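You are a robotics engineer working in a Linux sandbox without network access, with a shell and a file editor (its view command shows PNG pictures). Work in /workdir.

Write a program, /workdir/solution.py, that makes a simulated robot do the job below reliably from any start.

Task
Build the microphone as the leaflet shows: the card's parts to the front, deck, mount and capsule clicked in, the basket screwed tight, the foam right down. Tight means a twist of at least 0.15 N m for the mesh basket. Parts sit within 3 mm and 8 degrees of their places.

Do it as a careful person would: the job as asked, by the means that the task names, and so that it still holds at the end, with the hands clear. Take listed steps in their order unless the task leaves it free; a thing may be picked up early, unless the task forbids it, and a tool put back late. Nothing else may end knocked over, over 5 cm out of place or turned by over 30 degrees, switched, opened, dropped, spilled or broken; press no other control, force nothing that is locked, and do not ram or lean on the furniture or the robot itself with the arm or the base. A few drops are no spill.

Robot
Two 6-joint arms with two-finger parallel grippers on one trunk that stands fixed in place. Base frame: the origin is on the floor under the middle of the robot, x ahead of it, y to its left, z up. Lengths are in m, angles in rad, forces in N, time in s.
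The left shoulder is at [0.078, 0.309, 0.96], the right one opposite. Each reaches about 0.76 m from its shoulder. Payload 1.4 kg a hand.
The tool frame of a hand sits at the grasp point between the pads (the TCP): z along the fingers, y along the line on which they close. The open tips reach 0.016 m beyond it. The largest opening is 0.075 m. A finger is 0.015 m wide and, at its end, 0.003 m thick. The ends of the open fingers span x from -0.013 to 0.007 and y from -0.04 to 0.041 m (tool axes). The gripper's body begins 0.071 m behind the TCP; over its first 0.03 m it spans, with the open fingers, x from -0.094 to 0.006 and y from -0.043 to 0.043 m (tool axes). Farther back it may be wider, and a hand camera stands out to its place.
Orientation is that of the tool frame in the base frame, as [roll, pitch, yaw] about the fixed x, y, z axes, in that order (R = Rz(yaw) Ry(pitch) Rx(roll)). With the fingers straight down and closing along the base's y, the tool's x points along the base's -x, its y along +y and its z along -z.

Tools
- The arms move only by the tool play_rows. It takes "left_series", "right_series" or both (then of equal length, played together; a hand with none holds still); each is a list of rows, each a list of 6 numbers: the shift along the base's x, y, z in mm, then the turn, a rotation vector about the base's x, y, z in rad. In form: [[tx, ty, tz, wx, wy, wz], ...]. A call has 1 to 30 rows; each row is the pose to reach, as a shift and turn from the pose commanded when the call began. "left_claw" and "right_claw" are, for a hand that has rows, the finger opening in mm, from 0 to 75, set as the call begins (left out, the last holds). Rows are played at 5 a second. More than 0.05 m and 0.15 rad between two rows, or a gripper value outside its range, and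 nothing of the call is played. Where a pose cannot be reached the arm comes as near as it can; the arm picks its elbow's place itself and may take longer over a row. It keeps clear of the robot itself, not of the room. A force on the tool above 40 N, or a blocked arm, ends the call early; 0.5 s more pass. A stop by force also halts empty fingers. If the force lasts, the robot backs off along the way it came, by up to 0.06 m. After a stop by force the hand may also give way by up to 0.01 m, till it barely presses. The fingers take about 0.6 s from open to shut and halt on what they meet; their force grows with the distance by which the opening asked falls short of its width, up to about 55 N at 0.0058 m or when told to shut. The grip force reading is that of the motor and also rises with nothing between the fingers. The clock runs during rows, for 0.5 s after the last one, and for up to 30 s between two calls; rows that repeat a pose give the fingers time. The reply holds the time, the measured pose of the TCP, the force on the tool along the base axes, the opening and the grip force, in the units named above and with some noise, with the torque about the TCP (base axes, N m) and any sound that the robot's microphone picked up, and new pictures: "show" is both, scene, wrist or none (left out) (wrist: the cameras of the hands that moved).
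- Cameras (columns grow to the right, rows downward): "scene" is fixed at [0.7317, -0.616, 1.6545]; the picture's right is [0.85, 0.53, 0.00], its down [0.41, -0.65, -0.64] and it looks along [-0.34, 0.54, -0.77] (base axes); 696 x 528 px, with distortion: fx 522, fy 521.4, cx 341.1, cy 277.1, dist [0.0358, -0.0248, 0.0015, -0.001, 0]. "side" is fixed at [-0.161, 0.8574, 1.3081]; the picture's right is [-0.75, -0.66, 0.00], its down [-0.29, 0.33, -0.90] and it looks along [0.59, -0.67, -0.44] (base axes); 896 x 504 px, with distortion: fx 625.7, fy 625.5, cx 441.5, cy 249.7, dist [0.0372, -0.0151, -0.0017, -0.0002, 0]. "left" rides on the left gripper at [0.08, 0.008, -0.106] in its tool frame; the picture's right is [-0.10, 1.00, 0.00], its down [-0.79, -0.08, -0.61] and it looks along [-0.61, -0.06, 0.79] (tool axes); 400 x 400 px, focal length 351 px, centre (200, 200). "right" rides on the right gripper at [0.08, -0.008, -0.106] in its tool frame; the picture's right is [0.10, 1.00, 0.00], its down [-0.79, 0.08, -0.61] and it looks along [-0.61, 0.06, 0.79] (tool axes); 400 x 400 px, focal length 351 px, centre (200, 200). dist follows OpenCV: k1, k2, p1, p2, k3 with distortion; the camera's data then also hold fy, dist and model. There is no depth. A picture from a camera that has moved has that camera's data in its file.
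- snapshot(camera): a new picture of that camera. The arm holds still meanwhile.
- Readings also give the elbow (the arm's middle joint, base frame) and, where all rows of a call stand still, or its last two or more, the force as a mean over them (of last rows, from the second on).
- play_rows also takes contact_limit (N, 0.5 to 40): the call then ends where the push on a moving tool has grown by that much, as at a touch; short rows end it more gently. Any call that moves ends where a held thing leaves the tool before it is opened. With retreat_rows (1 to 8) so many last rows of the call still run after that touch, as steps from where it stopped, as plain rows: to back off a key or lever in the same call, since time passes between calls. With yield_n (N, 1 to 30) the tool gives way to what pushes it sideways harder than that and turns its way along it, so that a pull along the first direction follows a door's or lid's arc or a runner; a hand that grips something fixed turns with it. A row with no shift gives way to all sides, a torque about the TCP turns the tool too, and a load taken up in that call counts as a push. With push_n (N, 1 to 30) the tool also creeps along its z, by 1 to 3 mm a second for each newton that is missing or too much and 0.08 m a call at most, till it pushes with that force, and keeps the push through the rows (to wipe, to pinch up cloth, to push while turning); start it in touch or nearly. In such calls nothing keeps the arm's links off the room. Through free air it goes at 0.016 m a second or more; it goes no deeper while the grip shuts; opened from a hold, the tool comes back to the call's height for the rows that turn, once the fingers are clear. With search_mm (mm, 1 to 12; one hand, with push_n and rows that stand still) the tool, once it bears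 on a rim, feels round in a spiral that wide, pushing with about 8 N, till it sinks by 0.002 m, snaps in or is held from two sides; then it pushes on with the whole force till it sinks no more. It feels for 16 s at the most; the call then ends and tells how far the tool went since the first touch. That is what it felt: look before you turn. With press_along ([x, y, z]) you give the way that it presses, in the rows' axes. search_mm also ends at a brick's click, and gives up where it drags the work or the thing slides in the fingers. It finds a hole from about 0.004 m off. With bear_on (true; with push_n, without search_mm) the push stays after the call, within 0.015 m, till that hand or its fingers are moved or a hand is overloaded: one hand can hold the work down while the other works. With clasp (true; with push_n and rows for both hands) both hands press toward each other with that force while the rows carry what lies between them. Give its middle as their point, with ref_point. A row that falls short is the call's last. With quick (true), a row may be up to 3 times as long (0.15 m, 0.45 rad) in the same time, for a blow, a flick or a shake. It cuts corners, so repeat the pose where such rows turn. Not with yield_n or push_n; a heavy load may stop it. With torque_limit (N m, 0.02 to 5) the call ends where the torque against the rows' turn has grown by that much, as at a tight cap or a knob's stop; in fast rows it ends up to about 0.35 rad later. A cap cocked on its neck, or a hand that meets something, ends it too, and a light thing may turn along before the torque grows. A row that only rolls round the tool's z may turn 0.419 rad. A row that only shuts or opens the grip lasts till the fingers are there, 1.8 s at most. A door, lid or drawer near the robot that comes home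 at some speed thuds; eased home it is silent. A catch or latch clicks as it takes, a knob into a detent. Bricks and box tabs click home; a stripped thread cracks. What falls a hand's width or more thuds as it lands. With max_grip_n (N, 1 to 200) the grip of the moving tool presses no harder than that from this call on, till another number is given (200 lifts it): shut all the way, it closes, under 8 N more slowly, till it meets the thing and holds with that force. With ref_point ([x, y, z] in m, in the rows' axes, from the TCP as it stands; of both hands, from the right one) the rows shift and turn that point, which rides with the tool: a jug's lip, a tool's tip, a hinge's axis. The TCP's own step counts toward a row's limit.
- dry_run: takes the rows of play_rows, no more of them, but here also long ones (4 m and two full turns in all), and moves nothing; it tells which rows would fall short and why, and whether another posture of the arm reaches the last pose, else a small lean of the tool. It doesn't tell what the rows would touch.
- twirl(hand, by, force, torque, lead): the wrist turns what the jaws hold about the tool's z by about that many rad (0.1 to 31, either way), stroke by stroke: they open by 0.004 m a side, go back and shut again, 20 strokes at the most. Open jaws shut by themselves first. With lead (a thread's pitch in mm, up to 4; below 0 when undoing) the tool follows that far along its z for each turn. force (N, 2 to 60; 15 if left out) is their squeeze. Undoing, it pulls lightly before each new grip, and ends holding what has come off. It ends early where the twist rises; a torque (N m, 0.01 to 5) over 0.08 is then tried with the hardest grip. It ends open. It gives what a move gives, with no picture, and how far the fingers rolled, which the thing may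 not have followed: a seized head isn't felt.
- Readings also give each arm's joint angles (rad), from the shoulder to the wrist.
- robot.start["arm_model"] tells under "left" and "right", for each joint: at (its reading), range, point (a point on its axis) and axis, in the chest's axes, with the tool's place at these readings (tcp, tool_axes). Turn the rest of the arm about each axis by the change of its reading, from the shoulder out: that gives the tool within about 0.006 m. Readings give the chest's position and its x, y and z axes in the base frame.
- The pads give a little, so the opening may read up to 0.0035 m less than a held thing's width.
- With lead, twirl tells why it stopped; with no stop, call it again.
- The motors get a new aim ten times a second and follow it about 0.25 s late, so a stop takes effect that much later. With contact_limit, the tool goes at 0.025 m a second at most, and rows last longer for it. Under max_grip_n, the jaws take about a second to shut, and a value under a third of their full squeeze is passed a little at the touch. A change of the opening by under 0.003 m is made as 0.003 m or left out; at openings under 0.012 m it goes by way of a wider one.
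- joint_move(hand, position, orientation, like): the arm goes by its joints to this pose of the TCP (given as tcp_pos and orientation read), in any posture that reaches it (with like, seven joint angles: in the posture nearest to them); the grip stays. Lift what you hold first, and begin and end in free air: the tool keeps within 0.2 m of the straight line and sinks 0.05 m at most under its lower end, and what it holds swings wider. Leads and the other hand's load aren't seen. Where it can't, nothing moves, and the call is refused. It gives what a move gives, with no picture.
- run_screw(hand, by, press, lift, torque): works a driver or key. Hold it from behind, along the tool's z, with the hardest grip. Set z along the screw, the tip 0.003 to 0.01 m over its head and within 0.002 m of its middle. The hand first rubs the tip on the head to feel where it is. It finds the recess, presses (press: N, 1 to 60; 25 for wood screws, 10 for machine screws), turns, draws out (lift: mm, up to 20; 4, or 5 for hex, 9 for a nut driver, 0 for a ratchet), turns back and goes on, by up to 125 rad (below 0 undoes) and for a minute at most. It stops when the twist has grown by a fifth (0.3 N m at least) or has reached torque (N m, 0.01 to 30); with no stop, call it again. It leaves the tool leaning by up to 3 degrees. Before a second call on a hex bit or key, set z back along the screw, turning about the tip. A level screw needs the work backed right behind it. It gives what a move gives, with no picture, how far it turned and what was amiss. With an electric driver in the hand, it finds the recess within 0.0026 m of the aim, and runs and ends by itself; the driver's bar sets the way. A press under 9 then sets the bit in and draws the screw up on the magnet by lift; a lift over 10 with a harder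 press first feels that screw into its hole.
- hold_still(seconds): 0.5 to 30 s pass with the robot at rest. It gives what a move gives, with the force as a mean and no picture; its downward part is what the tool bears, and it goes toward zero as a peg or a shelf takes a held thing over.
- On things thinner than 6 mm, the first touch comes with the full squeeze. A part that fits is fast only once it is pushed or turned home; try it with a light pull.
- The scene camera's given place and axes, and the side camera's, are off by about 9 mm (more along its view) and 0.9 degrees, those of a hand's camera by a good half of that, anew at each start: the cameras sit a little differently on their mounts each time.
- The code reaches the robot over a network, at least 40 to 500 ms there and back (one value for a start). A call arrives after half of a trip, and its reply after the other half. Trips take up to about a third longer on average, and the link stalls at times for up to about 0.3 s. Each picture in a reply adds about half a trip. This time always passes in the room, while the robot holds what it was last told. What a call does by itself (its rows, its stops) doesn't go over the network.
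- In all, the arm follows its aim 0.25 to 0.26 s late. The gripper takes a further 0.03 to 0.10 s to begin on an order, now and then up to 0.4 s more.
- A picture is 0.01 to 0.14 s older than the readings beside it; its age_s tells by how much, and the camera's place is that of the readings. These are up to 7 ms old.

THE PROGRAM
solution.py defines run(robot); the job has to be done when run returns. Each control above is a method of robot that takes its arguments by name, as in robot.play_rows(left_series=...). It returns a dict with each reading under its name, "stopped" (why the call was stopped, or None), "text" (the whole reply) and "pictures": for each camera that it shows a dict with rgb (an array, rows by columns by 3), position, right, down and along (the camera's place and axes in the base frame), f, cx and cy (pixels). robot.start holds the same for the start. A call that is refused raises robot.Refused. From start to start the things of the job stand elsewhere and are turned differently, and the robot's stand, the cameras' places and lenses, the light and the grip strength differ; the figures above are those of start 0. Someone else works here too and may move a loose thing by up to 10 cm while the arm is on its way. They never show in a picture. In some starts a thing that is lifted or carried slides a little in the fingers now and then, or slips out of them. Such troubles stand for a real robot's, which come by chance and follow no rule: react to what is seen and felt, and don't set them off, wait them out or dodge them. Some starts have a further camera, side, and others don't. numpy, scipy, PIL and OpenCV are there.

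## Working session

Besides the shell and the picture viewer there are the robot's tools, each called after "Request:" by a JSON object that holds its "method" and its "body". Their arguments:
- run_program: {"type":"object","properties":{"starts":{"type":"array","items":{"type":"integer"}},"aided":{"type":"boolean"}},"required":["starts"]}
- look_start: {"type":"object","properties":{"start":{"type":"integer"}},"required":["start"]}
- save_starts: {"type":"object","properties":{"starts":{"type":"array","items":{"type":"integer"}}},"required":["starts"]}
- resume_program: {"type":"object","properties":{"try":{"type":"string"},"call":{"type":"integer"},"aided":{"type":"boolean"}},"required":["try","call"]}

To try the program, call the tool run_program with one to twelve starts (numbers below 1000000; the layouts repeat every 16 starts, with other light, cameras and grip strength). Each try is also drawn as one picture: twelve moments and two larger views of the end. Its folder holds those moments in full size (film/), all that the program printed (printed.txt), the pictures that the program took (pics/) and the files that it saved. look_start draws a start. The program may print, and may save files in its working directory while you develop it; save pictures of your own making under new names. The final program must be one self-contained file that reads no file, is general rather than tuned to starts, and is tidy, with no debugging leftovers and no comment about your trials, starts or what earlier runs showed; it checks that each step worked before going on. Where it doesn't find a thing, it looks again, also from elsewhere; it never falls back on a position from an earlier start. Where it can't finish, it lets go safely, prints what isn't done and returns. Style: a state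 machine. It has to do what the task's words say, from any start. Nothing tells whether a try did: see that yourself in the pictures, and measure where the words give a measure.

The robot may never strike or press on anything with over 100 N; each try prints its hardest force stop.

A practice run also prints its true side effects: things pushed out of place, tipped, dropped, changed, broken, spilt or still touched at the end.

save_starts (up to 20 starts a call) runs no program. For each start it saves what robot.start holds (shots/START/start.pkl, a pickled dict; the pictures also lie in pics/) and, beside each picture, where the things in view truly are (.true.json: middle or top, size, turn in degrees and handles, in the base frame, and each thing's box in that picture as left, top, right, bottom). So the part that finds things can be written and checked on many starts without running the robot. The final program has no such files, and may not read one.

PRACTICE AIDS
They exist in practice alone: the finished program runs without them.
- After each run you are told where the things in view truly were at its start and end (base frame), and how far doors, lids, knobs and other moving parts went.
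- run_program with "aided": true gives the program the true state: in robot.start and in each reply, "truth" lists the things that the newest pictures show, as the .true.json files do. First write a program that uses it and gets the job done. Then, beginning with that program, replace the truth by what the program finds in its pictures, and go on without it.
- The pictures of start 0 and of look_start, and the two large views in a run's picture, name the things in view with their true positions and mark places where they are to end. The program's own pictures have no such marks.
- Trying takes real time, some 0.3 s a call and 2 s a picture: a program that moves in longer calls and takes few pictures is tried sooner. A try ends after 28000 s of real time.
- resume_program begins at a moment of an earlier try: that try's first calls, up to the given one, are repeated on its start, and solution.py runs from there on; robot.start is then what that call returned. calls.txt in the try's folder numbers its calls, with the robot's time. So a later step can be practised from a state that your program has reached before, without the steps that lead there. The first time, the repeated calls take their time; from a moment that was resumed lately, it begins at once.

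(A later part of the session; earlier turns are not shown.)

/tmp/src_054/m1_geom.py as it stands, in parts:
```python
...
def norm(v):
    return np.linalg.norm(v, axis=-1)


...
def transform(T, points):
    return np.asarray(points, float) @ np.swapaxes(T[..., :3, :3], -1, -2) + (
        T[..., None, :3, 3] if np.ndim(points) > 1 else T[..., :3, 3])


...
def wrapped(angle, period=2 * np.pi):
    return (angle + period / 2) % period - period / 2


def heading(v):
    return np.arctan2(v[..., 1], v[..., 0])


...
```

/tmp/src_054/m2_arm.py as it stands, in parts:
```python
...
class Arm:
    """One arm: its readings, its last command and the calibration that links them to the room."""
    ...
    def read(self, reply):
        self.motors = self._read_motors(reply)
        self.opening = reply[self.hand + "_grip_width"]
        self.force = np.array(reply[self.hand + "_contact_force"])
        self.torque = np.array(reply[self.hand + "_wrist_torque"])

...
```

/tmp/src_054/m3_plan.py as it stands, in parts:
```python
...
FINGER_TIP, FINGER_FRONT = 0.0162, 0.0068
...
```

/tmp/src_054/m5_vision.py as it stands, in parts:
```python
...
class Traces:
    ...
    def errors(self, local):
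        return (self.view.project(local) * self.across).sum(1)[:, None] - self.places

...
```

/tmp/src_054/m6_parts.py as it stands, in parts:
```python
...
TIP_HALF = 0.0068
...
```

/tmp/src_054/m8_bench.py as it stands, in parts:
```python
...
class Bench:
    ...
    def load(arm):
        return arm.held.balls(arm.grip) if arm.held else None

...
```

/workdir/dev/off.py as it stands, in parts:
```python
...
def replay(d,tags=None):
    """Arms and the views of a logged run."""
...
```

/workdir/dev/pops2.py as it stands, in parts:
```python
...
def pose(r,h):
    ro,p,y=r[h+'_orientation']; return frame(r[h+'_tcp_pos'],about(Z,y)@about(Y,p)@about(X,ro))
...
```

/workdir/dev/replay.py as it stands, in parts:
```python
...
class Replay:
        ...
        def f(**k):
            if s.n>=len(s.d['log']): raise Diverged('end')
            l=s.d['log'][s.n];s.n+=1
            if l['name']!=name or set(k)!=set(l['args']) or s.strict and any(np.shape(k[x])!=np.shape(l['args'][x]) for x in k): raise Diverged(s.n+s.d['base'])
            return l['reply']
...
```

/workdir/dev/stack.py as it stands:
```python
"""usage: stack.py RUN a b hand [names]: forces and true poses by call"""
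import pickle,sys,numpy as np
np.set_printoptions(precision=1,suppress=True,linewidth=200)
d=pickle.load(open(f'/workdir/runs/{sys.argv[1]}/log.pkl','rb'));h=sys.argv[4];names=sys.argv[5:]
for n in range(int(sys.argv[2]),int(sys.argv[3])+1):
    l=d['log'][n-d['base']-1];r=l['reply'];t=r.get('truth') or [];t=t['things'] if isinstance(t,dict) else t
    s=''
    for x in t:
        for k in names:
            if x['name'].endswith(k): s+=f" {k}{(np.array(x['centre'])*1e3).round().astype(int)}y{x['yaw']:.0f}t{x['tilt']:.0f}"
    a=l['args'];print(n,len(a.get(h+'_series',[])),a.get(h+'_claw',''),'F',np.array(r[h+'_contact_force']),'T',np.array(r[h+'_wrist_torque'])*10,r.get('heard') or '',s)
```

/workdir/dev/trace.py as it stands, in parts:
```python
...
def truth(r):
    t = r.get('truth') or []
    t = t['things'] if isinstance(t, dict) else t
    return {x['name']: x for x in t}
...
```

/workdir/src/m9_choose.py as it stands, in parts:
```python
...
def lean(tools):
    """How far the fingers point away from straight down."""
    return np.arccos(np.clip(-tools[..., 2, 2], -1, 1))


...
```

```bash
cd /workdir; for d in runs/042*; do cut -c1-240 $d/trace.txt | tail -30; done; cat dev/trace.py | sed -n 1,140p
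```

```text
665 MOVED microphone foot [1. 2. 0.]
665 MOVED body tube [1. 2. 0.]
665 MOVED capsule deck [1. 2. 1.]
665 >> start  tube[ 0 -1]z48y206t0 deck[0 0]z123y-6t0 sket[0 0]z139y27t0 clips 3
665 >> [ 0.4 -0.   0.9] [ 0.4 -0.   0.9] 11.540257554128258 0.8875896625141426
669 >> gripped 0.0445  tube[ 0 -1]z48y206t0 deck[-1  0]z123y-4t0 sket[-1  0]z139y29t0 clips 3
671 >> turned back  tube[ 0 -1]z48y206t0 deck[0 0]z123y1t0 sket[0 0]z139y34t0 clips 3
672     press 15 h-0.0
672 >> press 15  tube[ 0 -1]z48y206t0 deck[0 0]z123y1t0 sket[0 0]z139y34t0 clips 3
673     press 21 h0.1
673 >> press 21  tube[ 0 -1]z48y206t0 deck[0 0]z123y1t0 sket[0 0]z139y34t0 clips 3
674 HEARD snap
674     press 26 h-1.1
674 >> press 26  tube[ 0 -1]z48y206t0 deck[0 0]z122y1t0 sket[0 0]z138y34t0 clips 4
676 >> open  tube[ 0 -1]z48y206t0 deck[0 0]z122y1t0 sket[0 0]z138y34t0 clips 4


import pickle, time, traceback, sys
np.set_printoptions(precision=1, suppress=True, linewidth=190)
EX = []; LOG = []; BASE = [0]; TRUE = {}; JOB = [None]; DRAW = [True]
_out = open('trace.txt', 'w')
class Stop(Exception): pass
def tr(*a): print(BASE[0] + len(LOG), *a, file=_out, flush=True)
NAMES={'foot':'microphone foot','card':'circuit card','tube':'body tube','deck':'capsule deck','mount':'capsule mount','capsule':'microphone capsule','basket':'mesh basket','foam':'foam hood'}
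def truth(r):
    t = r.get('truth') or []
    t = t['things'] if isinstance(t, dict) else t
    return {x['name']: x for x in t}
_call = Rig.call
def _logged(self, control, **arguments):
    r = _call(self, control, **arguments)
    LOG.append(dict(name=control, args=arguments, reply=r))
    if r['stopped']: tr('STOP', r['stopped'])
    if 'out of reach' in r['text']: tr('OUT', r['text'][r['text'].find('out of reach'):][:160].split('\n')[0])
    if 'leant' in r['text']: tr('LEANT', re.findall('.*leant.*', r['text']))
    if r.get('heard'): tr('HEARD', r['heard'])
    for n, t in truth(r).items():
        if n in TRUE and norm(np.array(t['centre']) - TRUE[n]['centre']) > .002 and not (JOB[0] and JOB[0].to_do and NAMES[JOB[0].part.name] == n and (JOB[0].bench.holder(JOB[0].part) or JOB[0].part.is_guided())):
            tr('MOVED', n, (np.array(t['centre']) - TRUE[n]['centre']) * 1e3)
        TRUE[n] = t
    return r
Rig.call = _logged
def true_rel(rig, part):
    T = truth(rig.reply); n = NAMES[part.name]
    if n not in T or NAMES['foot'] not in TRUE: return ''
    a, b = T[n], TRUE[NAMES['foot']]
    return f"TRUE xy{(np.array(a['centre']) - b['centre'])[:2] * 1e3} z{a['foot_top_z'][0] * 1e3 - 769:.0f} yaw{wrapped(a['yaw'] - b['yaw'], 360):.0f} tilt{a['tilt']:.0f}"
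_Fit = Fit.__init__; LAST = [None]
def _fit(self, sights, *a): self.sights = sights; _Fit(self, sights, *a)
_apply = Fit.apply
def _applied(self): _apply(self); LAST[0] = self, self.sights
Fit.apply = _applied
Fit.__init__ = _fit
def draw_last(name):
    fit, sights = LAST[0]; ims = []
    for view, _, _ in sights:
        im = cv2.resize((255 * (view.rgb[..., ::-1] / 255.) ** .7).astype(np.uint8), None, fx=2, fy=2, interpolation=cv2.INTER_CUBIC)
        for t in fit.traces:
            if t.view is view:
                loc = transform(inverse(view.camera.pose()) @ t.thing.pose(), t.points); ok = t.support(loc, 1.).max(1) > .12
                for p, o in zip(view.project(loc), ok): cv2.circle(im, tuple(np.round(((p + .5) * 2 - .5) * 4).astype(int).tolist()), 3, (0, 255, 0) if o else (255, 0, 255), -1, cv2.LINE_AA, 2)
        ims.append(cv2.rotate(im[:640], cv2.ROTATE_180))
    cv2.imwrite(name, np.hstack(ims), [1, 90])
_examine = Bench.examine
def _drawn(self, arms, parts, spreads=None, stages=FROM_AFAR, trials=()):
    p = parts[0]; arm = self.holder(p); before = arm.grip if arm else p.pose
    r = _examine(self, arms, parts, spreads, stages, trials)
    if DRAW[0]: draw_last(f'ex{BASE[0] + len(LOG):04d}.jpg')
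    SH = {id(q.shape): q.name for q in self.parts}; SH.update({id(FINGERS[1]): 'f+', id(FINGERS[-1]): 'f-', id(BOARD): 'BOARD', id(RACK): 'RACK', id(HOLDER): 'HOLDER', id(LEAFLET): 'LEAFLET'})
    EX.append(dict(call=BASE[0] + len(LOG), part=p.name, held=bool(arm), q={k.name: tuple(v) for k, v in r.items()}, true=truth(self.rig.reply), views=[dict(hand=v.stance.arm.hand, camera=v.camera.pose(), tint=self.tint[v.stance.arm.hand],
        matched=[(SH[id(t.shape)], t.pose()) for t in m], hiding=[(SH[id(t.shape)], t.pose()) for t in h]) for v, m, h in LAST[0][1]]))
    d = difference(arm.grip if arm else p.pose, before) * [1e3, 1e3, 1e3, 57.3, 57.3, 57.3]; s = ''
    if p.base and p.base in self.built:
        pose = arm.pose() @ arm.grip if arm else p.pose; L = inverse(p.home()) @ p.likest(pose, p.home())
        if norm(L[:2, 3]) < .02: s = f'off{L[:3, 3] * 1e3}{rotation_vector(L[:3, :3]) * 57.3} ' + true_rel(self.rig, p)
    tr('  ex', 'T' * bool(len(trials)), p.name, ' '.join(f'{a * 100:.0f}/{c * 100:.0f}/{n}' for a, n, c in r.values()), f'd{d}', s)
    return r
Bench.examine = _drawn
def wrap(cls, name, show):
    f = getattr(cls, name)
    def g(self, *a, **k):
        r = f(self, *a, **k); s = show(self, r, *a, **k)
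        if s: tr(s)
        return r
    setattr(cls, name, g)
def _found(self, r, part, *a):
    t = TRUE.get(NAMES[part.name]); c = transform(r.pose, part.shape.centre)
    return f'  find {part.name} agr{r.agreement:.2f} odds{r.odds / max(r.size, 1):.2f} n{r.size:.0f} at{c * 1e3} up{r.pose[:3, 2] * 10}' + (f" err{(c - t['centre']) * 1e3}" if t else '')
wrap(Finder, 'find', _found)
wrap(Finder, 'find_leaflet', lambda s, r, b: f'  leaflet {r.agreement:.2f} {r.pose[:3, 3] * 1e3}')
wrap(Evidence, 'darkness', lambda s, r, m, p: f'  marks {r}' if len(r) == 2 else '')
wrap(Ends, 'evidence', lambda s, r, *a: f'  ends {r:.2f}' if r < 0.5 and r else '')
wrap(Bench, 'calibrate', lambda s, r, v: f'  calibrate {r[1]:.2f} {s.board[:3, 3] * 1e3}')
wrap(Fitter, 'press', lambda s, r, arm, f: f'    press {f:.0f} h{s.height(arm) * 1e3 if arm.held else 0:.1f}')
wrap(Fitter, 'sink', lambda s, r, arm, f: f'    sink {f * 1e3:.0f} h{s.height(arm) * 1e3:.1f}')
wrap(Fitter, 'lower', lambda s, r, arm, f: f'    lower {f * 1e3:.0f} h{s.height(arm) * 1e3:.1f}')
SEEN = [3]
def _stroked(s, r, arm, length):
    tw = s.shortfalls[SEEN[0]:]; SEEN[0] = len(s.shortfalls); T = truth(s.rig.reply); d = T.get('capsule deck')
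    return f'    stroke {s.turned:.1f} {r} ' + ' '.join(f'{t * 1e3:.0f}' for t in tw) + (f" deck{wrapped(d['yaw'] - TRUE['microphone foot']['yaw'], 180):.0f}" if d else '')
wrap(Screwer, 'stroke', _stroked)
wrap(Hands, 'take', lambda s, r, part, m: f'  taken w{m.arm.opening * 1e3:.1f}/{m.width * 1e3:.1f} dev{difference(inverse(m.arm.grip), m.hold)[:3] * 1e3}')
wrap(Job, 'after', lambda s, r, st, t: f'TROUBLE {t}')
def _chosen(s, r):
    m = s.move
    if r is State.TAKE: return f'  move {m.arm.hand} cost{m.cost:.1f} w{m.width * 1e3:.0f} lean{np.degrees(lean(m.hold)):.0f} through={m.through}{' SLIDING' * m.sliding} goal={None if m.goal is None else (m.goal[:3, 3] * 1e3, m.goal[:3, 2] * 10)}'
wrap(Job, 'choose', _chosen); wrap(Job, 'place_foot', _chosen)
def snapshot_of(job, state):
    b = job.bench; P = b.parts; ix = lambda L: [P.index(p) for p in L]
    plain = lambda o, skip: {k: v for k, v in o.__dict__.items() if k not in skip}
    return dict(calls=BASE[0] + len(LOG), state=state, tint=b.tint, board=b.board, leaflet=b.leaflet, furniture=[(x.pose, x.half, x.round) for x in b.furniture], poses=[p.pose for p in P],
                pen=[p.holds.penalties for p in P], built=ix(b.built), lost=ix(b.lost), to_do=ix(job.to_do), sounds=job.rig.sounds, job=plain(job, ('robot', 'rig', 'bench', 'hands', 'scout', 'fitter', 'screwer', 'to_do', 'move', 'arms') + STATES),
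                move=job.move and tuple(job.move._replace(arm=job.move.arm.hand)), true=TRUE, failures=b.failures,
                arms={h: dict(plain(a, ('errors', 'held')), E=a.errors.__dict__, H=P.index(a.held) if a.held else None) for h, a in job.rig.arms.items()})
STATES = tuple(s.value for s in State)
def restore(job, s):
    b = job.bench; P = b.parts; A = job.rig.arms; BASE[0] = s['calls']; TRUE.update(s['true']); b.failures = s.get('failures', [])
    b.tint, b.board, b.leaflet = s['tint'], s['board'], s['leaflet']; b.furniture = [Block(*x) for x in s['furniture']]
    b.built, b.lost, job.to_do = ([P[i] for i in s[k]] for k in ('built', 'lost', 'to_do')); job.rig.sounds = s['sounds']; job.__dict__.update(s['job'])
    for p, T, pen in zip(P, s['poses'], s['pen']):
        p.pose = T
        if len(pen) == len(p.holds.penalties): p.holds.penalties[:] = pen
    job.move = s['move'] and Transfer(*s['move'])._replace(arm=A[s['move'][1]])
    for h, a in A.items():
        d = dict(s['arms'][h]); a.errors.__dict__.update(d.pop('E')); k = d.pop('H'); a.held = None if k is None else P[k]; a.__dict__.update(d)
    return State(s['state'])
def _state(name):
    f = getattr(Job, name)
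    def g(self):
        tr(name.upper(), self.part.name if self.to_do else '', f"t{self.rig.reply['clock']:.0f}")
        if DRAW[0] and name not in ('next_part', 'survey'): pickle.dump(snapshot_of(self, name), open(f'c{BASE[0] + len(LOG):04d}_{name}.state', 'wb'))
        return f(self)
    setattr(Job, name, g)
for _n in STATES: _state(_n)
_arm_init = Arm.__init__
def _init(self, hand, reply):
    _arm_init(self, hand, reply if hand in (reply.get('pictures') or {}) else dict(reply, pictures={hand: dict(position=ORIGIN, right=X, down=Y, along=Z)}))
Arm.__init__ = _init
def run(robot):
    job = JOB[0] = Job(robot); TRUE.update(truth(robot.start))
    try:
        job.run(*([restore(job, STATE)] if STATE else []))
    except Stop:
        pass
    except Exception:
        tr(traceback.format_exc()); print('CRASH', traceback.format_exc()[-150:])
    finally:
        pickle.dump(EX, open('ex.pkl', 'wb'))
        if DRAW[0]: pickle.dump(dict(start=robot.start, log=LOG, base=BASE[0]), open('log.pkl', 'wb'))
```

```bash
cd /workdir; sed -n 150,200p runs/050_start78/trace.txt | cut -c1-200; python3 dev/stack.py 050_start78 552 588 left deck basket | cut -c1-170; grep -n "HEARD\|EXP" runs/059_start83/trace.txt | head -8 | cut -c1-100
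```

```text
514     stroke 18.0 False 3 3 6 5 4 2 3 2 5 deck1
524 HEARD pop
527 HEARD snap
527     stroke 18.2 False 5 1 2 2 2 2 deck1
542 HEARD pop
545 HEARD snap
545     stroke 18.6 False 5 3 4 7 6 7 9 15 13 15 19 deck0
553 HEARD pop
553 MOVED capsule mount [-2.  0.  0.]
553 MOVED microphone capsule [-2.  0.  0.]
556 MOVED capsule mount [2. 0. 0.]
556 MOVED microphone capsule [2. 0. 0.]
556     stroke 18.8 False 27 27 30 29 deck-1
562     press 24 h0.0
564     press 28 h0.0
566     press 32 h0.0
569 TROUBLE the deck does not go back into its clip
569 RECOVER basket t1309
571 LOCATE basket t1312
571 CHOOSE basket t1312
571 CHECK basket t1312
574   ex T basket 96/83/156 93/91/128 0/0/0 100/90/119 92/86/59 0/0/0 0/0/0 d[ 0.6 -0.9  1.7  1.5  0.8  0.2] off[ 0.5 -0.2  1.2][-0.7  0.6 -0. ] TRUE xy[-1.  1.] z138 yaw91 tilt0
574 TIGHTEN basket t1320
577   ends 0.21
577   ex T basket 95/91/177 88/84/58 0/0/0 88/85/60 90/86/48 0/0/0 0/0/0 d[-0.3 -0.4  0.2  0.4  0.6 -0.7] off[ 0.2 -0.1  1.5][-0.1  0.2 -0. ] TRUE xy[-1.  1.] z138 yaw91 tilt0
587 HEARD snap
587     press 24 h0.0
597 HEARD pop
600     stroke 18.8 False 24 deck-2
606     press 24 h0.0
608     press 28 h0.0
610     press 32 h0.0
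613 TROUBLE the deck does not go back into its clip
613 RECOVER basket t1404
615 LOCATE basket t1407
615 CHOOSE basket t1407
615 CHECK basket t1407
618   ex T basket 98/85/160 95/96/20 0/0/0 100/92/91 85/88/59 0/0/0 0/0/0 d[ 0.1 -0.2 -0.8 -0.2  0.8 -0.2] off[0.1 0.1 0.5][0.7 0.3 0. ] TRUE xy[0. 1.] z138 yaw90 tilt0
618 TIGHTEN basket t1417
621   ends 0.19
621   ex T basket 94/90/190 89/85/75 0/0/0 94/88/67 86/80/44 0/0/0 0/0/0 d[ 0.   0.1  0.8  0.1 -0.9 -0.8] off[ 0.3 -0.1  1.3][-0.2  0.3 -0. ] TRUE xy[0. 1.] z138 yaw90 tilt0
631 HEARD snap
631     press 24 h0.0
644     stroke 18.8 True 25 26 43 deck-2
646 CHECK basket t1478
649   ex T basket 99/85/156 90/95/72 0/0/0 98/89/103 87/84/55 0/0/0 0/0/0 d[ 0.6 -0.5 -0.7 -0.6  0.2 -0.3] off[-0.3 -0.5  0.6][-0.   0.9 -0. ] TRUE xy[0. 0.] z138 yaw89 tilt0
649 NEXT_PART basket t1486
649 CHOOSE foam t1486
649   move right cost2.3 w58 lean30 through=True goal=None
649 TAKE foam t1486
651   ex  foam 72/85/185 d[ 0.2 -1.1 -0.2 -0.   0.  -2.6] 
552 0  F [-0.8  0.2  0.2] T [ 0.  -0.3 -0.1]   deck[371 -72 902]y-91t0 basket[371 -72 942]y-179t0
553 0  F [ 0.8 -0.6  0.3] T [-0.5  0.1  0.1] pop  deck[370 -72 902]y-94t1 basket[369 -72 942]y177t1
554 0  F [-1.1 -0.9 -0.8] T [ 0.1 -0.1  0. ]   deck[369 -72 902]y-93t1 basket[369 -72 942]y179t1
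555 0  F [-0.6 -0.1  0.2] T [-0.1 -0.1  0.1]   deck[370 -72 902]y-93t1 basket[369 -72 942]y179t1
556 0  F [-0.1 -0.5 -0.2] T [-0.2 -0.2  0.2]   deck[371 -72 902]y-93t0 basket[371 -72 942]y179t0
557 0  F [-0.1  0.2 -0.5] T [-0.1  0.1 -0.4]   deck[371 -72 902]y-93t0 basket[371 -72 942]y179t0
558 0  F [-0.2  0.  -0.7] T [-0.1  0.   0.4]   deck[371 -72 902]y-93t0 basket[371 -72 942]y179t0
559 0  F [-0.8 -0.9  0.4] T [ 0.  -0.2 -0.1]   deck[371 -72 902]y-93t0 basket[371 -72 942]y179t0
560 0  F [0.6 0.7 0.6] T [-0.2  0.   0.4]   deck[371 -72 902]y-93t0 basket[371 -72 942]y179t0
561 0  F [-0.4 -0.1  0.1] T [-0.1 -0.3 -0.1]   deck[370 -71 902]y-93t0 basket[370 -71 942]y179t0
562 0  F [-0.3 -0.4 -0.1] T [-0.3 -0.1 -0.4]   deck[370 -71 902]y-93t0 basket[370 -71 942]y179t0
563 0  F [-0.6  0.9  0.3] T [-0.3  0.2  0. ]   deck[370 -71 902]y-93t0 basket[370 -71 942]y179t0
564 0  F [-0.7  0.6  0.1] T [ 0.1 -0.3 -0.1]   deck[370 -71 902]y-93t0 basket[370 -71 942]y179t0
565 0  F [ 0.7 -0.7  0.5] T [-0.1 -0.4  0.1]   deck[370 -71 902]y-93t0 basket[370 -71 942]y179t0
566 0  F [-0.5  0.3  0.8] T [-0.2 -0.3  0. ]   deck[370 -71 902]y-93t0 basket[370 -71 942]y179t0
567 0  F [-0.4 -0.2 -0.2] T [ 0.6 -0.3  0. ]   deck[370 -71 902]y-93t0 basket[370 -71 942]y179t0
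568 0  F [-0.2 -0.2 -0.3] T [ 0.1 -0.2  0.2]   deck[370 -71 902]y-93t0 basket[370 -71 942]y179t0
569 0  F [0.  0.3 0.1] T [0.  0.1 0.2]   deck[370 -71 902]y-93t0 basket[370 -71 942]y179t0
570 4  F [-1.1  0.9 -0.8] T [ 0.1 -0.1 -0.3]   deck[370 -71 902]y-93t0 basket[370 -71 942]y179t0
571 0  F [0.2 1.2 0.5] T [ 0.3 -0.1 -0.1]   deck[370 -71 902]y-93t0 basket[370 -71 942]y179t0
572 0  F [ 0.5  0.6 -0.7] T [ 0.1 -0.3 -0.1]   deck[370 -71 902]y-93t0 basket[370 -71 942]y179t0
573 0  F [-0.3  0.9 -0.1] T [ 0.3 -0.3 -0.3]   deck[370 -71 902]y-93t0 basket[370 -71 942]y179t0
574 0  F [-0.9 -0.2 -0.4] T [-0.3 -0.2 -0.1]   deck[370 -71 902]y-93t0 basket[370 -71 942]y179t0
575 0  F [-0.4  1.  -0.1] T [ 0.  -0.1 -0.3]   deck[370 -71 902]y-93t0 basket[370 -71 942]y179t0
576 0  F [-0.6 -0.8 -0.6] T [ 0.3 -0.2 -0.4]   deck[370 -71 902]y-93t0 basket[370 -71 942]y179t0
577 0  F [ 0.   0.1 -0.4] T [ 0.  -0.4 -0.1]   deck[370 -71 902]y-93t0 basket[370 -71 942]y179t0
578 0  F [-0.4  0.9 -0.4] T [-0.3 -0.2  0.1]   deck[370 -71 902]y-93t0 basket[370 -71 942]y179t0
579 0  F [-0.9 -0.3 -0.3] T [-0.2 -0.4  0. ]   deck[370 -71 902]y-93t0 basket[370 -71 942]y179t0
580 0  F [-0.3 -0.3  0.2] T [ 0.3  0.  -0.5]   deck[370 -71 902]y-93t0 basket[370 -71 942]y179t0
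581 0  F [-1.3  1.1  0.5] T [ 0.  -0.4 -0.1]   deck[370 -71 902]y-93t0 basket[370 -71 942]y179t0
582 0  F [-0.6  0.1  0. ] T [-0.1 -0.3 -0.1]   deck[370 -71 902]y-93t0 basket[370 -71 942]y179t0
583 0  F [-0.3  0.8  0.1] T [ 0.1 -0.1 -0.3]   deck[370 -71 902]y-93t0 basket[370 -71 942]y179t0
584 0  F [-0.6  0.3 -0.2] T [ 0.1  0.1 -0.1]   deck[370 -71 902]y-93t0 basket[370 -71 942]y179t0
585 0  F [-0.9 -0.3 -0.2] T [0.3 0.3 0. ]   deck[370 -71 902]y-93t0 basket[370 -71 942]y179t0
586 0  F [-0.2  0.5 -0.4] T [ 0.3 -0.1 -0.1]   deck[370 -71 902]y-93t0 basket[370 -71 942]y179t0
587 0  F [-0.3  0.5  0.2] T [ 0.5  0.2 -0.2] snap  deck[371 -72 902]y-93t0 basket[371 -72 942]y179t0
588 0  F [-0.6 -0.1 -0.8] T [0.  0.1 0. ]   deck[371 -72 902]y-93t0 basket[371 -72 942]y179t0
2:531 EXP lean 25.000000000000004 25 right
5:561 HEARD pop
8:565 EXP pop try 0 True TRUE xy[0. 0.] z123 yaw0 tilt0 TRUE xy[0. 0.] z142 yaw-100 tilt0
11:574 EXP pinch 45 0 11 OPEN ['a0.5 h10.7 w58.6 z123 yaw0 tilt0', 'a0.5 h10.8 w44.7 z123 yaw0 tilt0
14:584 EXP pinch 45 3 11 OPEN ['a3.2 h10.9 w58.9 z123 yaw0 tilt0', 'a3.2 h10.9 w44.9 z123 yaw0 tilt0
17:594 EXP pinch 45 -3 11 OPEN ['a-2.8 h10.2 w58.9 z123 yaw0 tilt0', 'a-2.9 h10.3 w44.4 z123 yaw0 ti
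21:604 EXP pinch 55 0 11 OPEN ['a-0.5 h10.9 w59.4 123 yaw-1 tilt0', 'a-0.5 h10.9 w44.7 123 yaw-1 til
25:613 EXP pinch 55 3 12 OPEN ['a3.0 h12.1 w58.6 123 yaw-2 tilt0', 'a3.0 h12.1 w44.9 123 yaw-2 tilt0
```

```bash
cd /workdir; grep -l "HEARD pop" runs/0[45]*/trace.txt | while read f; do echo "$f $(grep HEARD $f | sed -n '4,$p' | awk '{printf "%s:%s ", $1,$3}')"; done | cut -c1-220; ls dev/*.py | tr '\n' ' '; grep -l "turned back" dev/*.py
```

```text
runs/040_start3/trace.txt 611:pop 
runs/041_start3/trace.txt 652:pop 
runs/043_start0/trace.txt 428:pop 431:snap 481:pop 484:snap 545:pop 548:snap 562:pop 
runs/043_start6/trace.txt 567:pop 570:snap 
runs/044_start33/trace.txt 613:pop 616:snap 
runs/044_start45/trace.txt 515:pop 518:snap 
runs/044_start5/trace.txt 564:pop 567:snap 
runs/045_start48/trace.txt 572:pop 575:snap 
runs/045_start57/trace.txt 543:pop 546:snap 
runs/045_start58/trace.txt 608:pop 611:snap 
runs/048_start77/trace.txt 492:pop 495:snap 
runs/049_start65/trace.txt 582:pop 585:snap 
runs/049_start66/trace.txt 568:pop 571:snap 
runs/049_start67/trace.txt 636:pop 639:snap 657:pop 660:snap 670:pop 673:snap 
runs/049_start68/trace.txt 473:pop 476:snap 
runs/050_start70/trace.txt 551:pop 554:snap 
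runs/050_start72/trace.txt 596:pop 599:snap 618:pop 621:snap 632:pop 635:snap 645:pop 657:snap 
runs/050_start75/trace.txt 540:pop 543:snap 559:pop 562:snap 
runs/050_start78/trace.txt 389:pop 392:snap 524:pop 527:snap 542:pop 545:snap 553:pop 587:snap 597:pop 631:snap 
runs/051_start72/trace.txt 679:pop 682:snap 701:pop 704:snap 
runs/051_start78/trace.txt 604:pop 607:snap 
runs/051_start80/trace.txt 582:pop 585:snap 602:pop 605:snap 
runs/051_start82/trace.txt 657:pop 660:snap 
runs/051_start83/trace.txt 692:pop 695:snap 709:pop 712:snap 726:pop 729:snap 
runs/052_start89/trace.txt 645:pop 648:snap 
runs/052_start93/trace.txt 636:pop 639:snap 651:pop 654:snap 
runs/052_start95/trace.txt 531:pop 534:snap 
runs/052_start97/trace.txt 818:pop 821:snap 
runs/053_start108/trace.txt 890:pop 893:snap 
runs/053_start98/trace.txt 835:pop 838:snap 
runs/055_start83/trace.txt 
runs/056_start83/trace.txt 581:snap 598:pop 601:snap 754:pop 
runs/057_start83/trace.txt 579:snap 619:pop 622:snap 631:pop 
runs/058_start83/trace.txt 
runs/059_start83/trace.txt 
dev/aid.py dev/armview.py dev/bands.py dev/bands2.py dev/base0.py dev/bends.py dev/bias.py dev/body.py dev/body2.py dev/cal0.py dev/calls.py dev/colours.py dev/dims.py dev/e1.py dev/e10.py dev/e11.py dev/e2.py dev/e20.py dev/e3.py dev/e4.py dev/e5.py dev/e6.py dev/e7.py dev/e8.py dev/e9.py dev/ends.py dev/ends2.py dev/fake.py dev/findall.py dev/fing.py dev/fric.py dev/gaps.py dev/give.py dev/give2.py dev/kin0.py dev/leaf.py dev/lines.py dev/log.py dev/mem.py dev/mkcache.py dev/mkcache2.py dev/mkex.py dev/mont.py dev/off.py dev/pics.py dev/pops.py dev/pops2.py dev/pops3.py dev/pops4.py dev/reach.py dev/refind.py dev/replay.py dev/show.py dev/stack.py dev/sub.py dev/sum.py dev/synth.py dev/t1.py dev/t10.py dev/t11.py dev/t12.py dev/t13.py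 dev/t14.py dev/t15.py dev/t16.py dev/t17.py dev/t18.py dev/t19.py dev/t2.py dev/t20.py dev/t21.py dev/t22.py dev/t23.py dev/t24.py dev/t25.py dev/t26.py dev/t27.py dev/t28.py dev/t29.py dev/t3.py dev/t30.py dev/t31.py dev/t32.py dev/t33.py dev/t34.py dev/t4.py dev/t40.py dev/t41.py dev/t42.py dev/t5.py dev/t6.py dev/t60.py dev/t61.py dev/t7.py dev/t8.py dev/t9.py dev/trace.py dev/track.py dev/twist.py dev/x1.py dev/x2.py dev/x_arm.py dev/x_faults.py dev/x_pin1.py dev/x_pop.py dev/x_pop2.py dev/x_pop3.py dev/x_pop4.py dev/yaws.py 
```

```bash
cd /workdir; cat dev/replay.py | head -50; python3 dev/stack.py 050_start78 556 590 right deck | cut -c1-130; ls runs/050_start78/*.state | tail -12
```

```text
"""usage: replay.py RUN [STATEFILE]: feeds a logged run's replies to the current code (as long as its calls are the same)."""
import glob,pickle,sys,os
for _f in sorted(glob.glob('/workdir/src/m*.py')): exec(compile(open(_f).read(),_f,'exec'))
os.makedirs('/tmp/rp',exist_ok=True);os.chdir('/tmp/rp')
exec(compile(open('/workdir/dev/trace.py').read(),'trace','exec'))
class Diverged(BaseException): pass
class Replay:
    class Refused(Exception): pass
    def __init__(s,run,state=None,strict=True):
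        s.d=pickle.load(open(f'/workdir/runs/{run}/log.pkl','rb'));s.n=0 if state is None else state['calls']-s.d['base'];s.strict=strict
        s.start=s.d['log'][s.n-1]['reply'] if s.n else s.d['start']
    def __getattr__(s,name):
        def f(**k):
            if s.n>=len(s.d['log']): raise Diverged('end')
            l=s.d['log'][s.n];s.n+=1
            if l['name']!=name or set(k)!=set(l['args']) or s.strict and any(np.shape(k[x])!=np.shape(l['args'][x]) for x in k): raise Diverged(s.n+s.d['base'])
            return l['reply']
        return f
def state_of(run,name): return pickle.load(open(glob.glob(f'/workdir/runs/{run}/c{name}*.state')[0],'rb'))
def job_at(run,name,strict=True):
    s=state_of(run,name);job=JOB[0]=Job(Replay(run,s,strict));return job,restore(job,s)
def play(job,state):
    try: job.run(state)
    except Diverged as e: print('diverged',e)
if __name__=='__main__' and len(sys.argv)>1 and sys.argv[0].endswith('replay.py'):
    if len(sys.argv)>2: play(*job_at(sys.argv[1],sys.argv[2]))
    else: JOB[0]=Job(Replay(sys.argv[1]));play(JOB[0],State.SURVEY)
    print(open('/tmp/rp/trace.txt').read())
556 3 59.0 F [-0.1  0.  -0.1] T [ 0.3 -0.1 -0.1]   deck[371 -72 902]y-93t0
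557 14  F [-0.3  0.2 -1. ] T [ 0.1  0.  -0.1]   deck[371 -72 902]y-93t0
558 11  F [1.8 0.1 0. ] T [ 0.3  0.5 -0.2]   deck[371 -72 902]y-93t0
559 4  F [-1.2 -0.6 -1.5] T [ 0.1 -0.2 -0.2]   deck[371 -72 902]y-93t0
560 4  F [-1.  -0.5 -1.3] T [-0.2 -0.3 -0.2]   deck[371 -72 902]y-93t0
561 1 0.0 F [-1.9 -0.7 -0.1] T [ 0.3 -0.2  0. ]   deck[370 -71 902]y-93t0
562 13  F [ 1.  -0.6  1. ] T [ 0.5 -0.7  0.3]   deck[370 -71 902]y-93t0
563 1 0.0 F [ 0.   0.2 -0.5] T [0.8 0.2 0.4]   deck[370 -71 902]y-93t0
564 13  F [ 0.4  0.6 -0.7] T [ 0.6 -1.1  0.3]   deck[370 -71 902]y-93t0
565 1 0.0 F [0.7 0.5 0.3] T [ 0.5 -0.2 -0.1]   deck[370 -71 902]y-93t0
566 13  F [-0.4 -0.1  1.1] T [ 0.2 -0.9  0.1]   deck[370 -71 902]y-93t0
567 4  F [ 0.2 -0.2  1. ] T [-0.1  0.  -0.3]   deck[370 -71 902]y-93t0
568 3 59.0 F [0.5 0.7 1.2] T [-0.1  0.6 -0.1]   deck[370 -71 902]y-93t0
569 11  F [ 0.1 -0.9 -0.7] T [ 0.4  0.3 -0.2]   deck[370 -71 902]y-93t0
570 0  F [-0.5 -1.  -1.4] T [ 0.5 -0.3  0. ]   deck[370 -71 902]y-93t0
571 4  F [ 0.2 -0.5 -0.8] T [0.  0.2 0.3]   deck[370 -71 902]y-93t0
572 1 75.0 F [-1.5 -0.7 -0.2] T [ 0.   0.3 -0.1]   deck[370 -71 902]y-93t0
573 13  F [-0.2 -1.8  0. ] T [ 0.1  0.2 -0.2]   deck[370 -71 902]y-93t0
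574 1  F [ 0.8 -1.2 -0.5] T [ 0.1 -0.1  0.1]   deck[370 -71 902]y-93t0
575 1 63.0 F [-0.9 -2.1 -0.9] T [0.1 0.2 0.3]   deck[370 -71 902]y-93t0
576 14  F [1.6 1.4 1.1] T [-0.2  0.   0. ]   deck[370 -71 902]y-93t0
577 1  F [2.  0.8 1.6] T [ 0.1 -0.2 -0.2]   deck[370 -71 902]y-93t0
578 9  F [-0.1 -0.2  0. ] T [ 0.  -0.1  0.4]   deck[370 -71 902]y-93t0
579 4  F [-0.7 -0.2 -1.8] T [ 0.3 -0.1  0. ]   deck[370 -71 902]y-93t0
580 11  F [1.4 0.7 1.6] T [-0.4  0.3  0.1]   deck[370 -71 902]y-93t0
581 4  F [-1.3 -0.4 -0.1] T [ 0.6 -0.1  0.5]   deck[370 -71 902]y-93t0
582 4  F [1.7 1.3 0.7] T [-0.7  0.  -0.1]   deck[370 -71 902]y-93t0
583 4  F [0.9 1.  1. ] T [-0.3  0.1 -0.1]   deck[370 -71 902]y-93t0
584 4  F [ 2.2  1.9 -0.3] T [-0.1 -0.2  0.1]   deck[370 -71 902]y-93t0
585 4  F [2.6 0.8 1.7] T [ 0.  -0.1  0. ]   deck[370 -71 902]y-93t0
586 1 0.0 F [1.5 1.8 1.9] T [-0.4  0.3 -0.1]   deck[370 -71 902]y-93t0
587 13  F [-1.  -1.8  0. ] T [ 1.8 -0.3  0.4] snap  deck[371 -72 902]y-93t0
588 4  F [-0.2 -0.9  0.8] T [1.3 0.5 0.2]   deck[371 -72 902]y-93t0
589 3 59.0 F [ 0.7  0.1 -0.2] T [ 0.2 -0.1  0.1]   deck[371 -72 902]y-93t0
590 12  F [2.6 1.6 0.8] T [-0.2  0.1  0.1]   deck[371 -72 902]y-93t0
runs/050_start78/c0574_tighten.state
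runs/050_start78/c0613_recover.state
runs/050_start78/c0615_check.state
runs/050_start78/c0615_choose.state
runs/050_start78/c0615_locate.state
runs/050_start78/c0618_tighten.state
runs/050_start78/c0646_check.state
runs/050_start78/c0649_choose.state
runs/050_start78/c0649_take.state
runs/050_start78/c0661_insert.state
runs/050_start78/c0683_check.state
runs/050_start78/c0687_finish.state
```

```bash
cd /workdir; cat > dev/pinch.py <<'E'
"""fingertip place relative to the deck at each refasten press"""
import sys; sys.argv=['x']; exec(open('/workdir/dev/replay.py').read())
for run in ('043_start0','050_start72','050_start78','056_start83','057_start83','058_start83','059_start83'):
    d=pickle.load(open(f'/workdir/runs/{run}/log.pkl','rb'))
    states=sorted(glob.glob(f'/workdir/runs/{run}/c*.state'))
    if run[:3]>='055': states=['/workdir/runs/051_start83/c0531_tighten.state']
    S=[pickle.load(open(f,'rb')) for f in states]; clips=None; opened=False
    for i,l in enumerate(d['log']):
        n=d['base']+i+1; r=l['reply']; h=str(r.get('heard'))
        was=opened
        if 'pop' in h: opened=True
        if 'snap' in h: opened=False
        if not was or l['name']!='play_rows': continue
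        hand='left' if 'left_series' in l['args'] else 'right'
        rows=np.array(l['args'][hand+'_series'])
        if r[hand+'_grip_width']>.048 or np.abs(rows[:,:3]).max()<25: continue
        s=min(S,key=lambda s:abs(s['calls']-n) if s['state']!='tighten' else 1e3+abs(s['calls']-n))
        a=Arm(hand,r); a.errors.__dict__.update(s['arms'][hand]['E']); a.trim=s['arms'][hand]['trim']
        T=a.pose(); deck=s['poses'][3][:3,3]; t=truth(r).get('capsule deck',{}); f=truth(r).get('microphone foot',{})
        az=heading(T[:2,2]); c=transform(T,[[-TIP_HALF,0,FINGER_TIP],[TIP_HALF,0,FINGER_TIP]])-deck
        al=c[:,0]*np.cos(az)+c[:,1]*np.sin(az)
        print(run,n,hand,f'lean{np.degrees(lean(T)):.0f} corners a{al*1e3} h{c[:,2]*1e3} w{r[hand+"_grip_width"]*1e3:.1f} lead{np.abs(norm(rows[:,:3])).max():.0f} deck z{t.get("foot_top_z",[0])[0]*1e3-769:.0f} yaw{wrapped(t.get("yaw",0)-f.get("yaw",0),180):.0f} tilt{t.get("tilt",-1):.0f}',h if h!='None' else '')
E
OMP_NUM_THREADS=1 python3 dev/pinch.py 2>&1 | cut -c1-170 | head -70
```

```text
043_start0 547 right lean23 corners a[ 9.5 -3. ] h[48.1 42.9] w44.9 lead48 deck z122 yaw0 tilt0 
043_start0 564 right lean22 corners a[ 8.6 -4. ] h[46.5 41.5] w45.2 lead46 deck z122 yaw0 tilt1 
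043_start0 577 right lean19 corners a[ 7.7 -5.2] h[10.7  6.1] w44.9 lead95 deck z122 yaw0 tilt0 
050_start72 598 right lean16 corners a[ 7.  -6.1] h[46.7 43. ] w44.9 lead34 deck z122 yaw-1 tilt0 
050_start72 620 right lean18 corners a[ 6.3 -6.6] h[47.6 43.5] w44.1 lead38 deck z122 yaw-1 tilt1 
050_start72 634 right lean15 corners a[ 6.3 -6.8] h[46.6 43. ] w43.7 lead34 deck z122 yaw-2 tilt0 
050_start72 647 right lean17 corners a[ 7. -6.] h[45.4 41.5] w43.7 lead35 deck z122 yaw-2 tilt0 
050_start72 657 right lean15 corners a[ 6.5 -6.6] h[11.3  7.7] w44.9 lead71 deck z122 yaw-2 tilt0 snap
050_start78 526 right lean16 corners a[10.5 -2.5] h[43.3 39.5] w44.8 lead35 deck z122 yaw1 tilt0 
050_start78 544 right lean17 corners a[ 9.4 -3.5] h[44.2 40.3] w44.3 lead37 deck z122 yaw0 tilt0 
050_start78 555 right lean16 corners a[ 9.1 -3.8] h[43.1 39.3] w44.6 lead36 deck z122 yaw-1 tilt1 
050_start78 562 right lean15 corners a[ 7.2 -6. ] h[10.8  7.4] w44.8 lead71 deck z122 yaw-1 tilt0 
050_start78 564 right lean15 corners a[ 7.4 -5.7] h[10.8  7.4] w44.8 lead82 deck z122 yaw-1 tilt0 
050_start78 566 right lean15 corners a[ 7.5 -5.6] h[10.6  7.2] w44.8 lead93 deck z122 yaw-1 tilt0 
050_start78 587 right lean15 corners a[ 7.8 -5.3] h[11.2  7.6] w44.8 lead71 deck z122 yaw-1 tilt0 snap
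050_start78 599 right lean15 corners a[ 7.2 -5.9] h[44.2 40.6] w43.7 lead33 deck z122 yaw-2 tilt0 
050_start78 606 right lean15 corners a[ 7.5 -5.6] h[11.7  8.2] w44.8 lead71 deck z122 yaw-2 tilt0 
050_start78 608 right lean15 corners a[ 7.7 -5.4] h[11.4  7.9] w44.8 lead82 deck z122 yaw-2 tilt0 
050_start78 610 right lean15 corners a[ 7.8 -5.4] h[11.3  7.8] w44.8 lead94 deck z122 yaw-2 tilt0 
050_start78 631 right lean16 corners a[ 7.5 -5.6] h[11.5  7.9] w44.8 lead72 deck z122 yaw-2 tilt0 snap
Traceback (most recent call last):
  File "/workdir/dev/pinch.py", line 4, in <module>
    d=pickle.load(open(f'/workdir/runs/{run}/log.pkl','rb'))
                  ~~~~^^^^^^^^^^^^^^^^^^^^^^^^^^^^^^^^^^^^^
FileNotFoundError: [Errno 2] No such file or directory: '/workdir/runs/056_start83/log.pkl'
```

```bash
cd /workdir; ls runs/042_start3 runs/043_start0 | head -30; grep -l "turned back\|gripped" dev/* runs/042_start3/* 2>/dev/null; cat dev/x2.py | head -40; python3 - <<'E'
import pickle,numpy as np
d=pickle.load(open('/workdir/runs/042_start3/log.pkl','rb'))
for i,l in enumerate(d['log']):
    r=l['reply'];a=l['args'];h='left' if 'left_series' in a else 'right'
    print(d['base']+i+1,h,a.get(h+'_claw'),a.get('max_grip_n'),np.round(r[h+'_tcp_pos'],4),np.round(r[h+'_orientation'],2),r[h+'_grip_width'],r.get('heard'))
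E
```

```text
runs/042_start3:
calls.txt
ex.pkl
film
film.png
printed.txt
solution.py
trace.txt

runs/043_start0:
c0033_choose.state
c0033_locate.state
c0033_take.state
c0051_set_down.state
c0061_choose.state
c0061_take.state
c0081_set_down.state
c0091_choose.state
c0091_take.state
c0101_insert.state
c0117_check.state
c0121_choose.state
c0121_take.state
c0140_insert.state
c0167_check.state
c0171_choose.state
c0171_take.state
c0190_insert.state
c0205_check.state
c0209_push_home.state
runs/042_start3/solution.py
runs/042_start3/trace.txt
def _exp(self):
    part, F, H = self.part, self.fitter, self.hands
    arm, tool = Chooser(self.bench, part).tamping(); tr('>> lean', np.degrees(lean(tool)), arm.hand)
    H.get_ready(arm, TAMPING_OPENING); H.reach(arm, shifted(tool, Z * 0.03))
    self.rig.glide(arm, shifted(tool, Z * 0.004)); self.rig.settle(arm, shifted(tool, Z * 0.003), Z * FINGER_TIP, 0.001)
    self.rig.glide(arm, shifted(tool, -Z * 0.002), 0.002, free=False); show(self, 'on')
    for force in (6, 26):
        forces = force * np.array([0.3, 0.55, 0.75, 0.9, 1, 1, 1, 0.7, 0.35, 0])
        try: self.rig.follow(arm, [arm.joints()] * len(forces), pushing(forces, tool[:3, :3] @ [TIP_HALF, 0, FINGER_TIP]))
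        except Trouble: pass
        show(self, f'press {force} {difference(arm.pose(), tool)[:3] * 1e3}')
        if self.rig.clips() == 3: break
    self.rig.relax(arm); self.rig.glide(arm, shifted(tool, Z * 0.02)); show(self, 'off')
    move = Chooser(self.bench, part).straight_home(part.turns[:1]); arm = move.arm
    H.take(part, move); show(self, 'taken')
    h = F.height(arm)
    for f in (0, 1, 2, 3, 4, 6, 8, 10, 12):
        forces = -f * np.array([0.3, 0.55, 0.75, 0.9, 1, 1, 1, 0.7, 0.35, 0])
        n = self.rig.clips()
        self.rig.follow(arm, [arm.joints_for(shifted(arm.pose(), Z * 0.002))] * len(forces), pushing(forces, arm.pose()[:3, :3] @ arm.grip[:3, 3])); show(self, f'pull {f} {F.height(arm) - h:.4f}')
        if self.rig.clips() < n or F.height(arm) - h > .003: break
    self.rig.relax(arm); self.rig.grip(arm, 0.055); show(self, 'open')
    self.rig.grip(arm, 0, 14); arm.burden = 1.0; self.rig.glide(arm, F.tool_for(arm, h + .0105), 0.001, free=False); show(self, f'up {F.height(arm) - h:.4f}')
    arm.burden = 0.0; self.rig.glide(arm, F.tool_for(arm, h), 0.001, free=False); show(self, f'down {F.height(arm) - h:.4f}')
    for f in (6, 24, 28):
        self.rig.grip(arm, 0, 55); F.press(arm, f); show(self, f'press {f}')
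    self.rig.relax(arm); self.rig.grip(arm, 0.055); show(self, 'open')
    raise Stop()
Job.push_home = _expTraceback (most recent call last):
  File "<stdin>", line 2, in <module>
FileNotFoundError: [Errno 2] No such file or directory: '/workdir/runs/042_start3/log.pkl'
```

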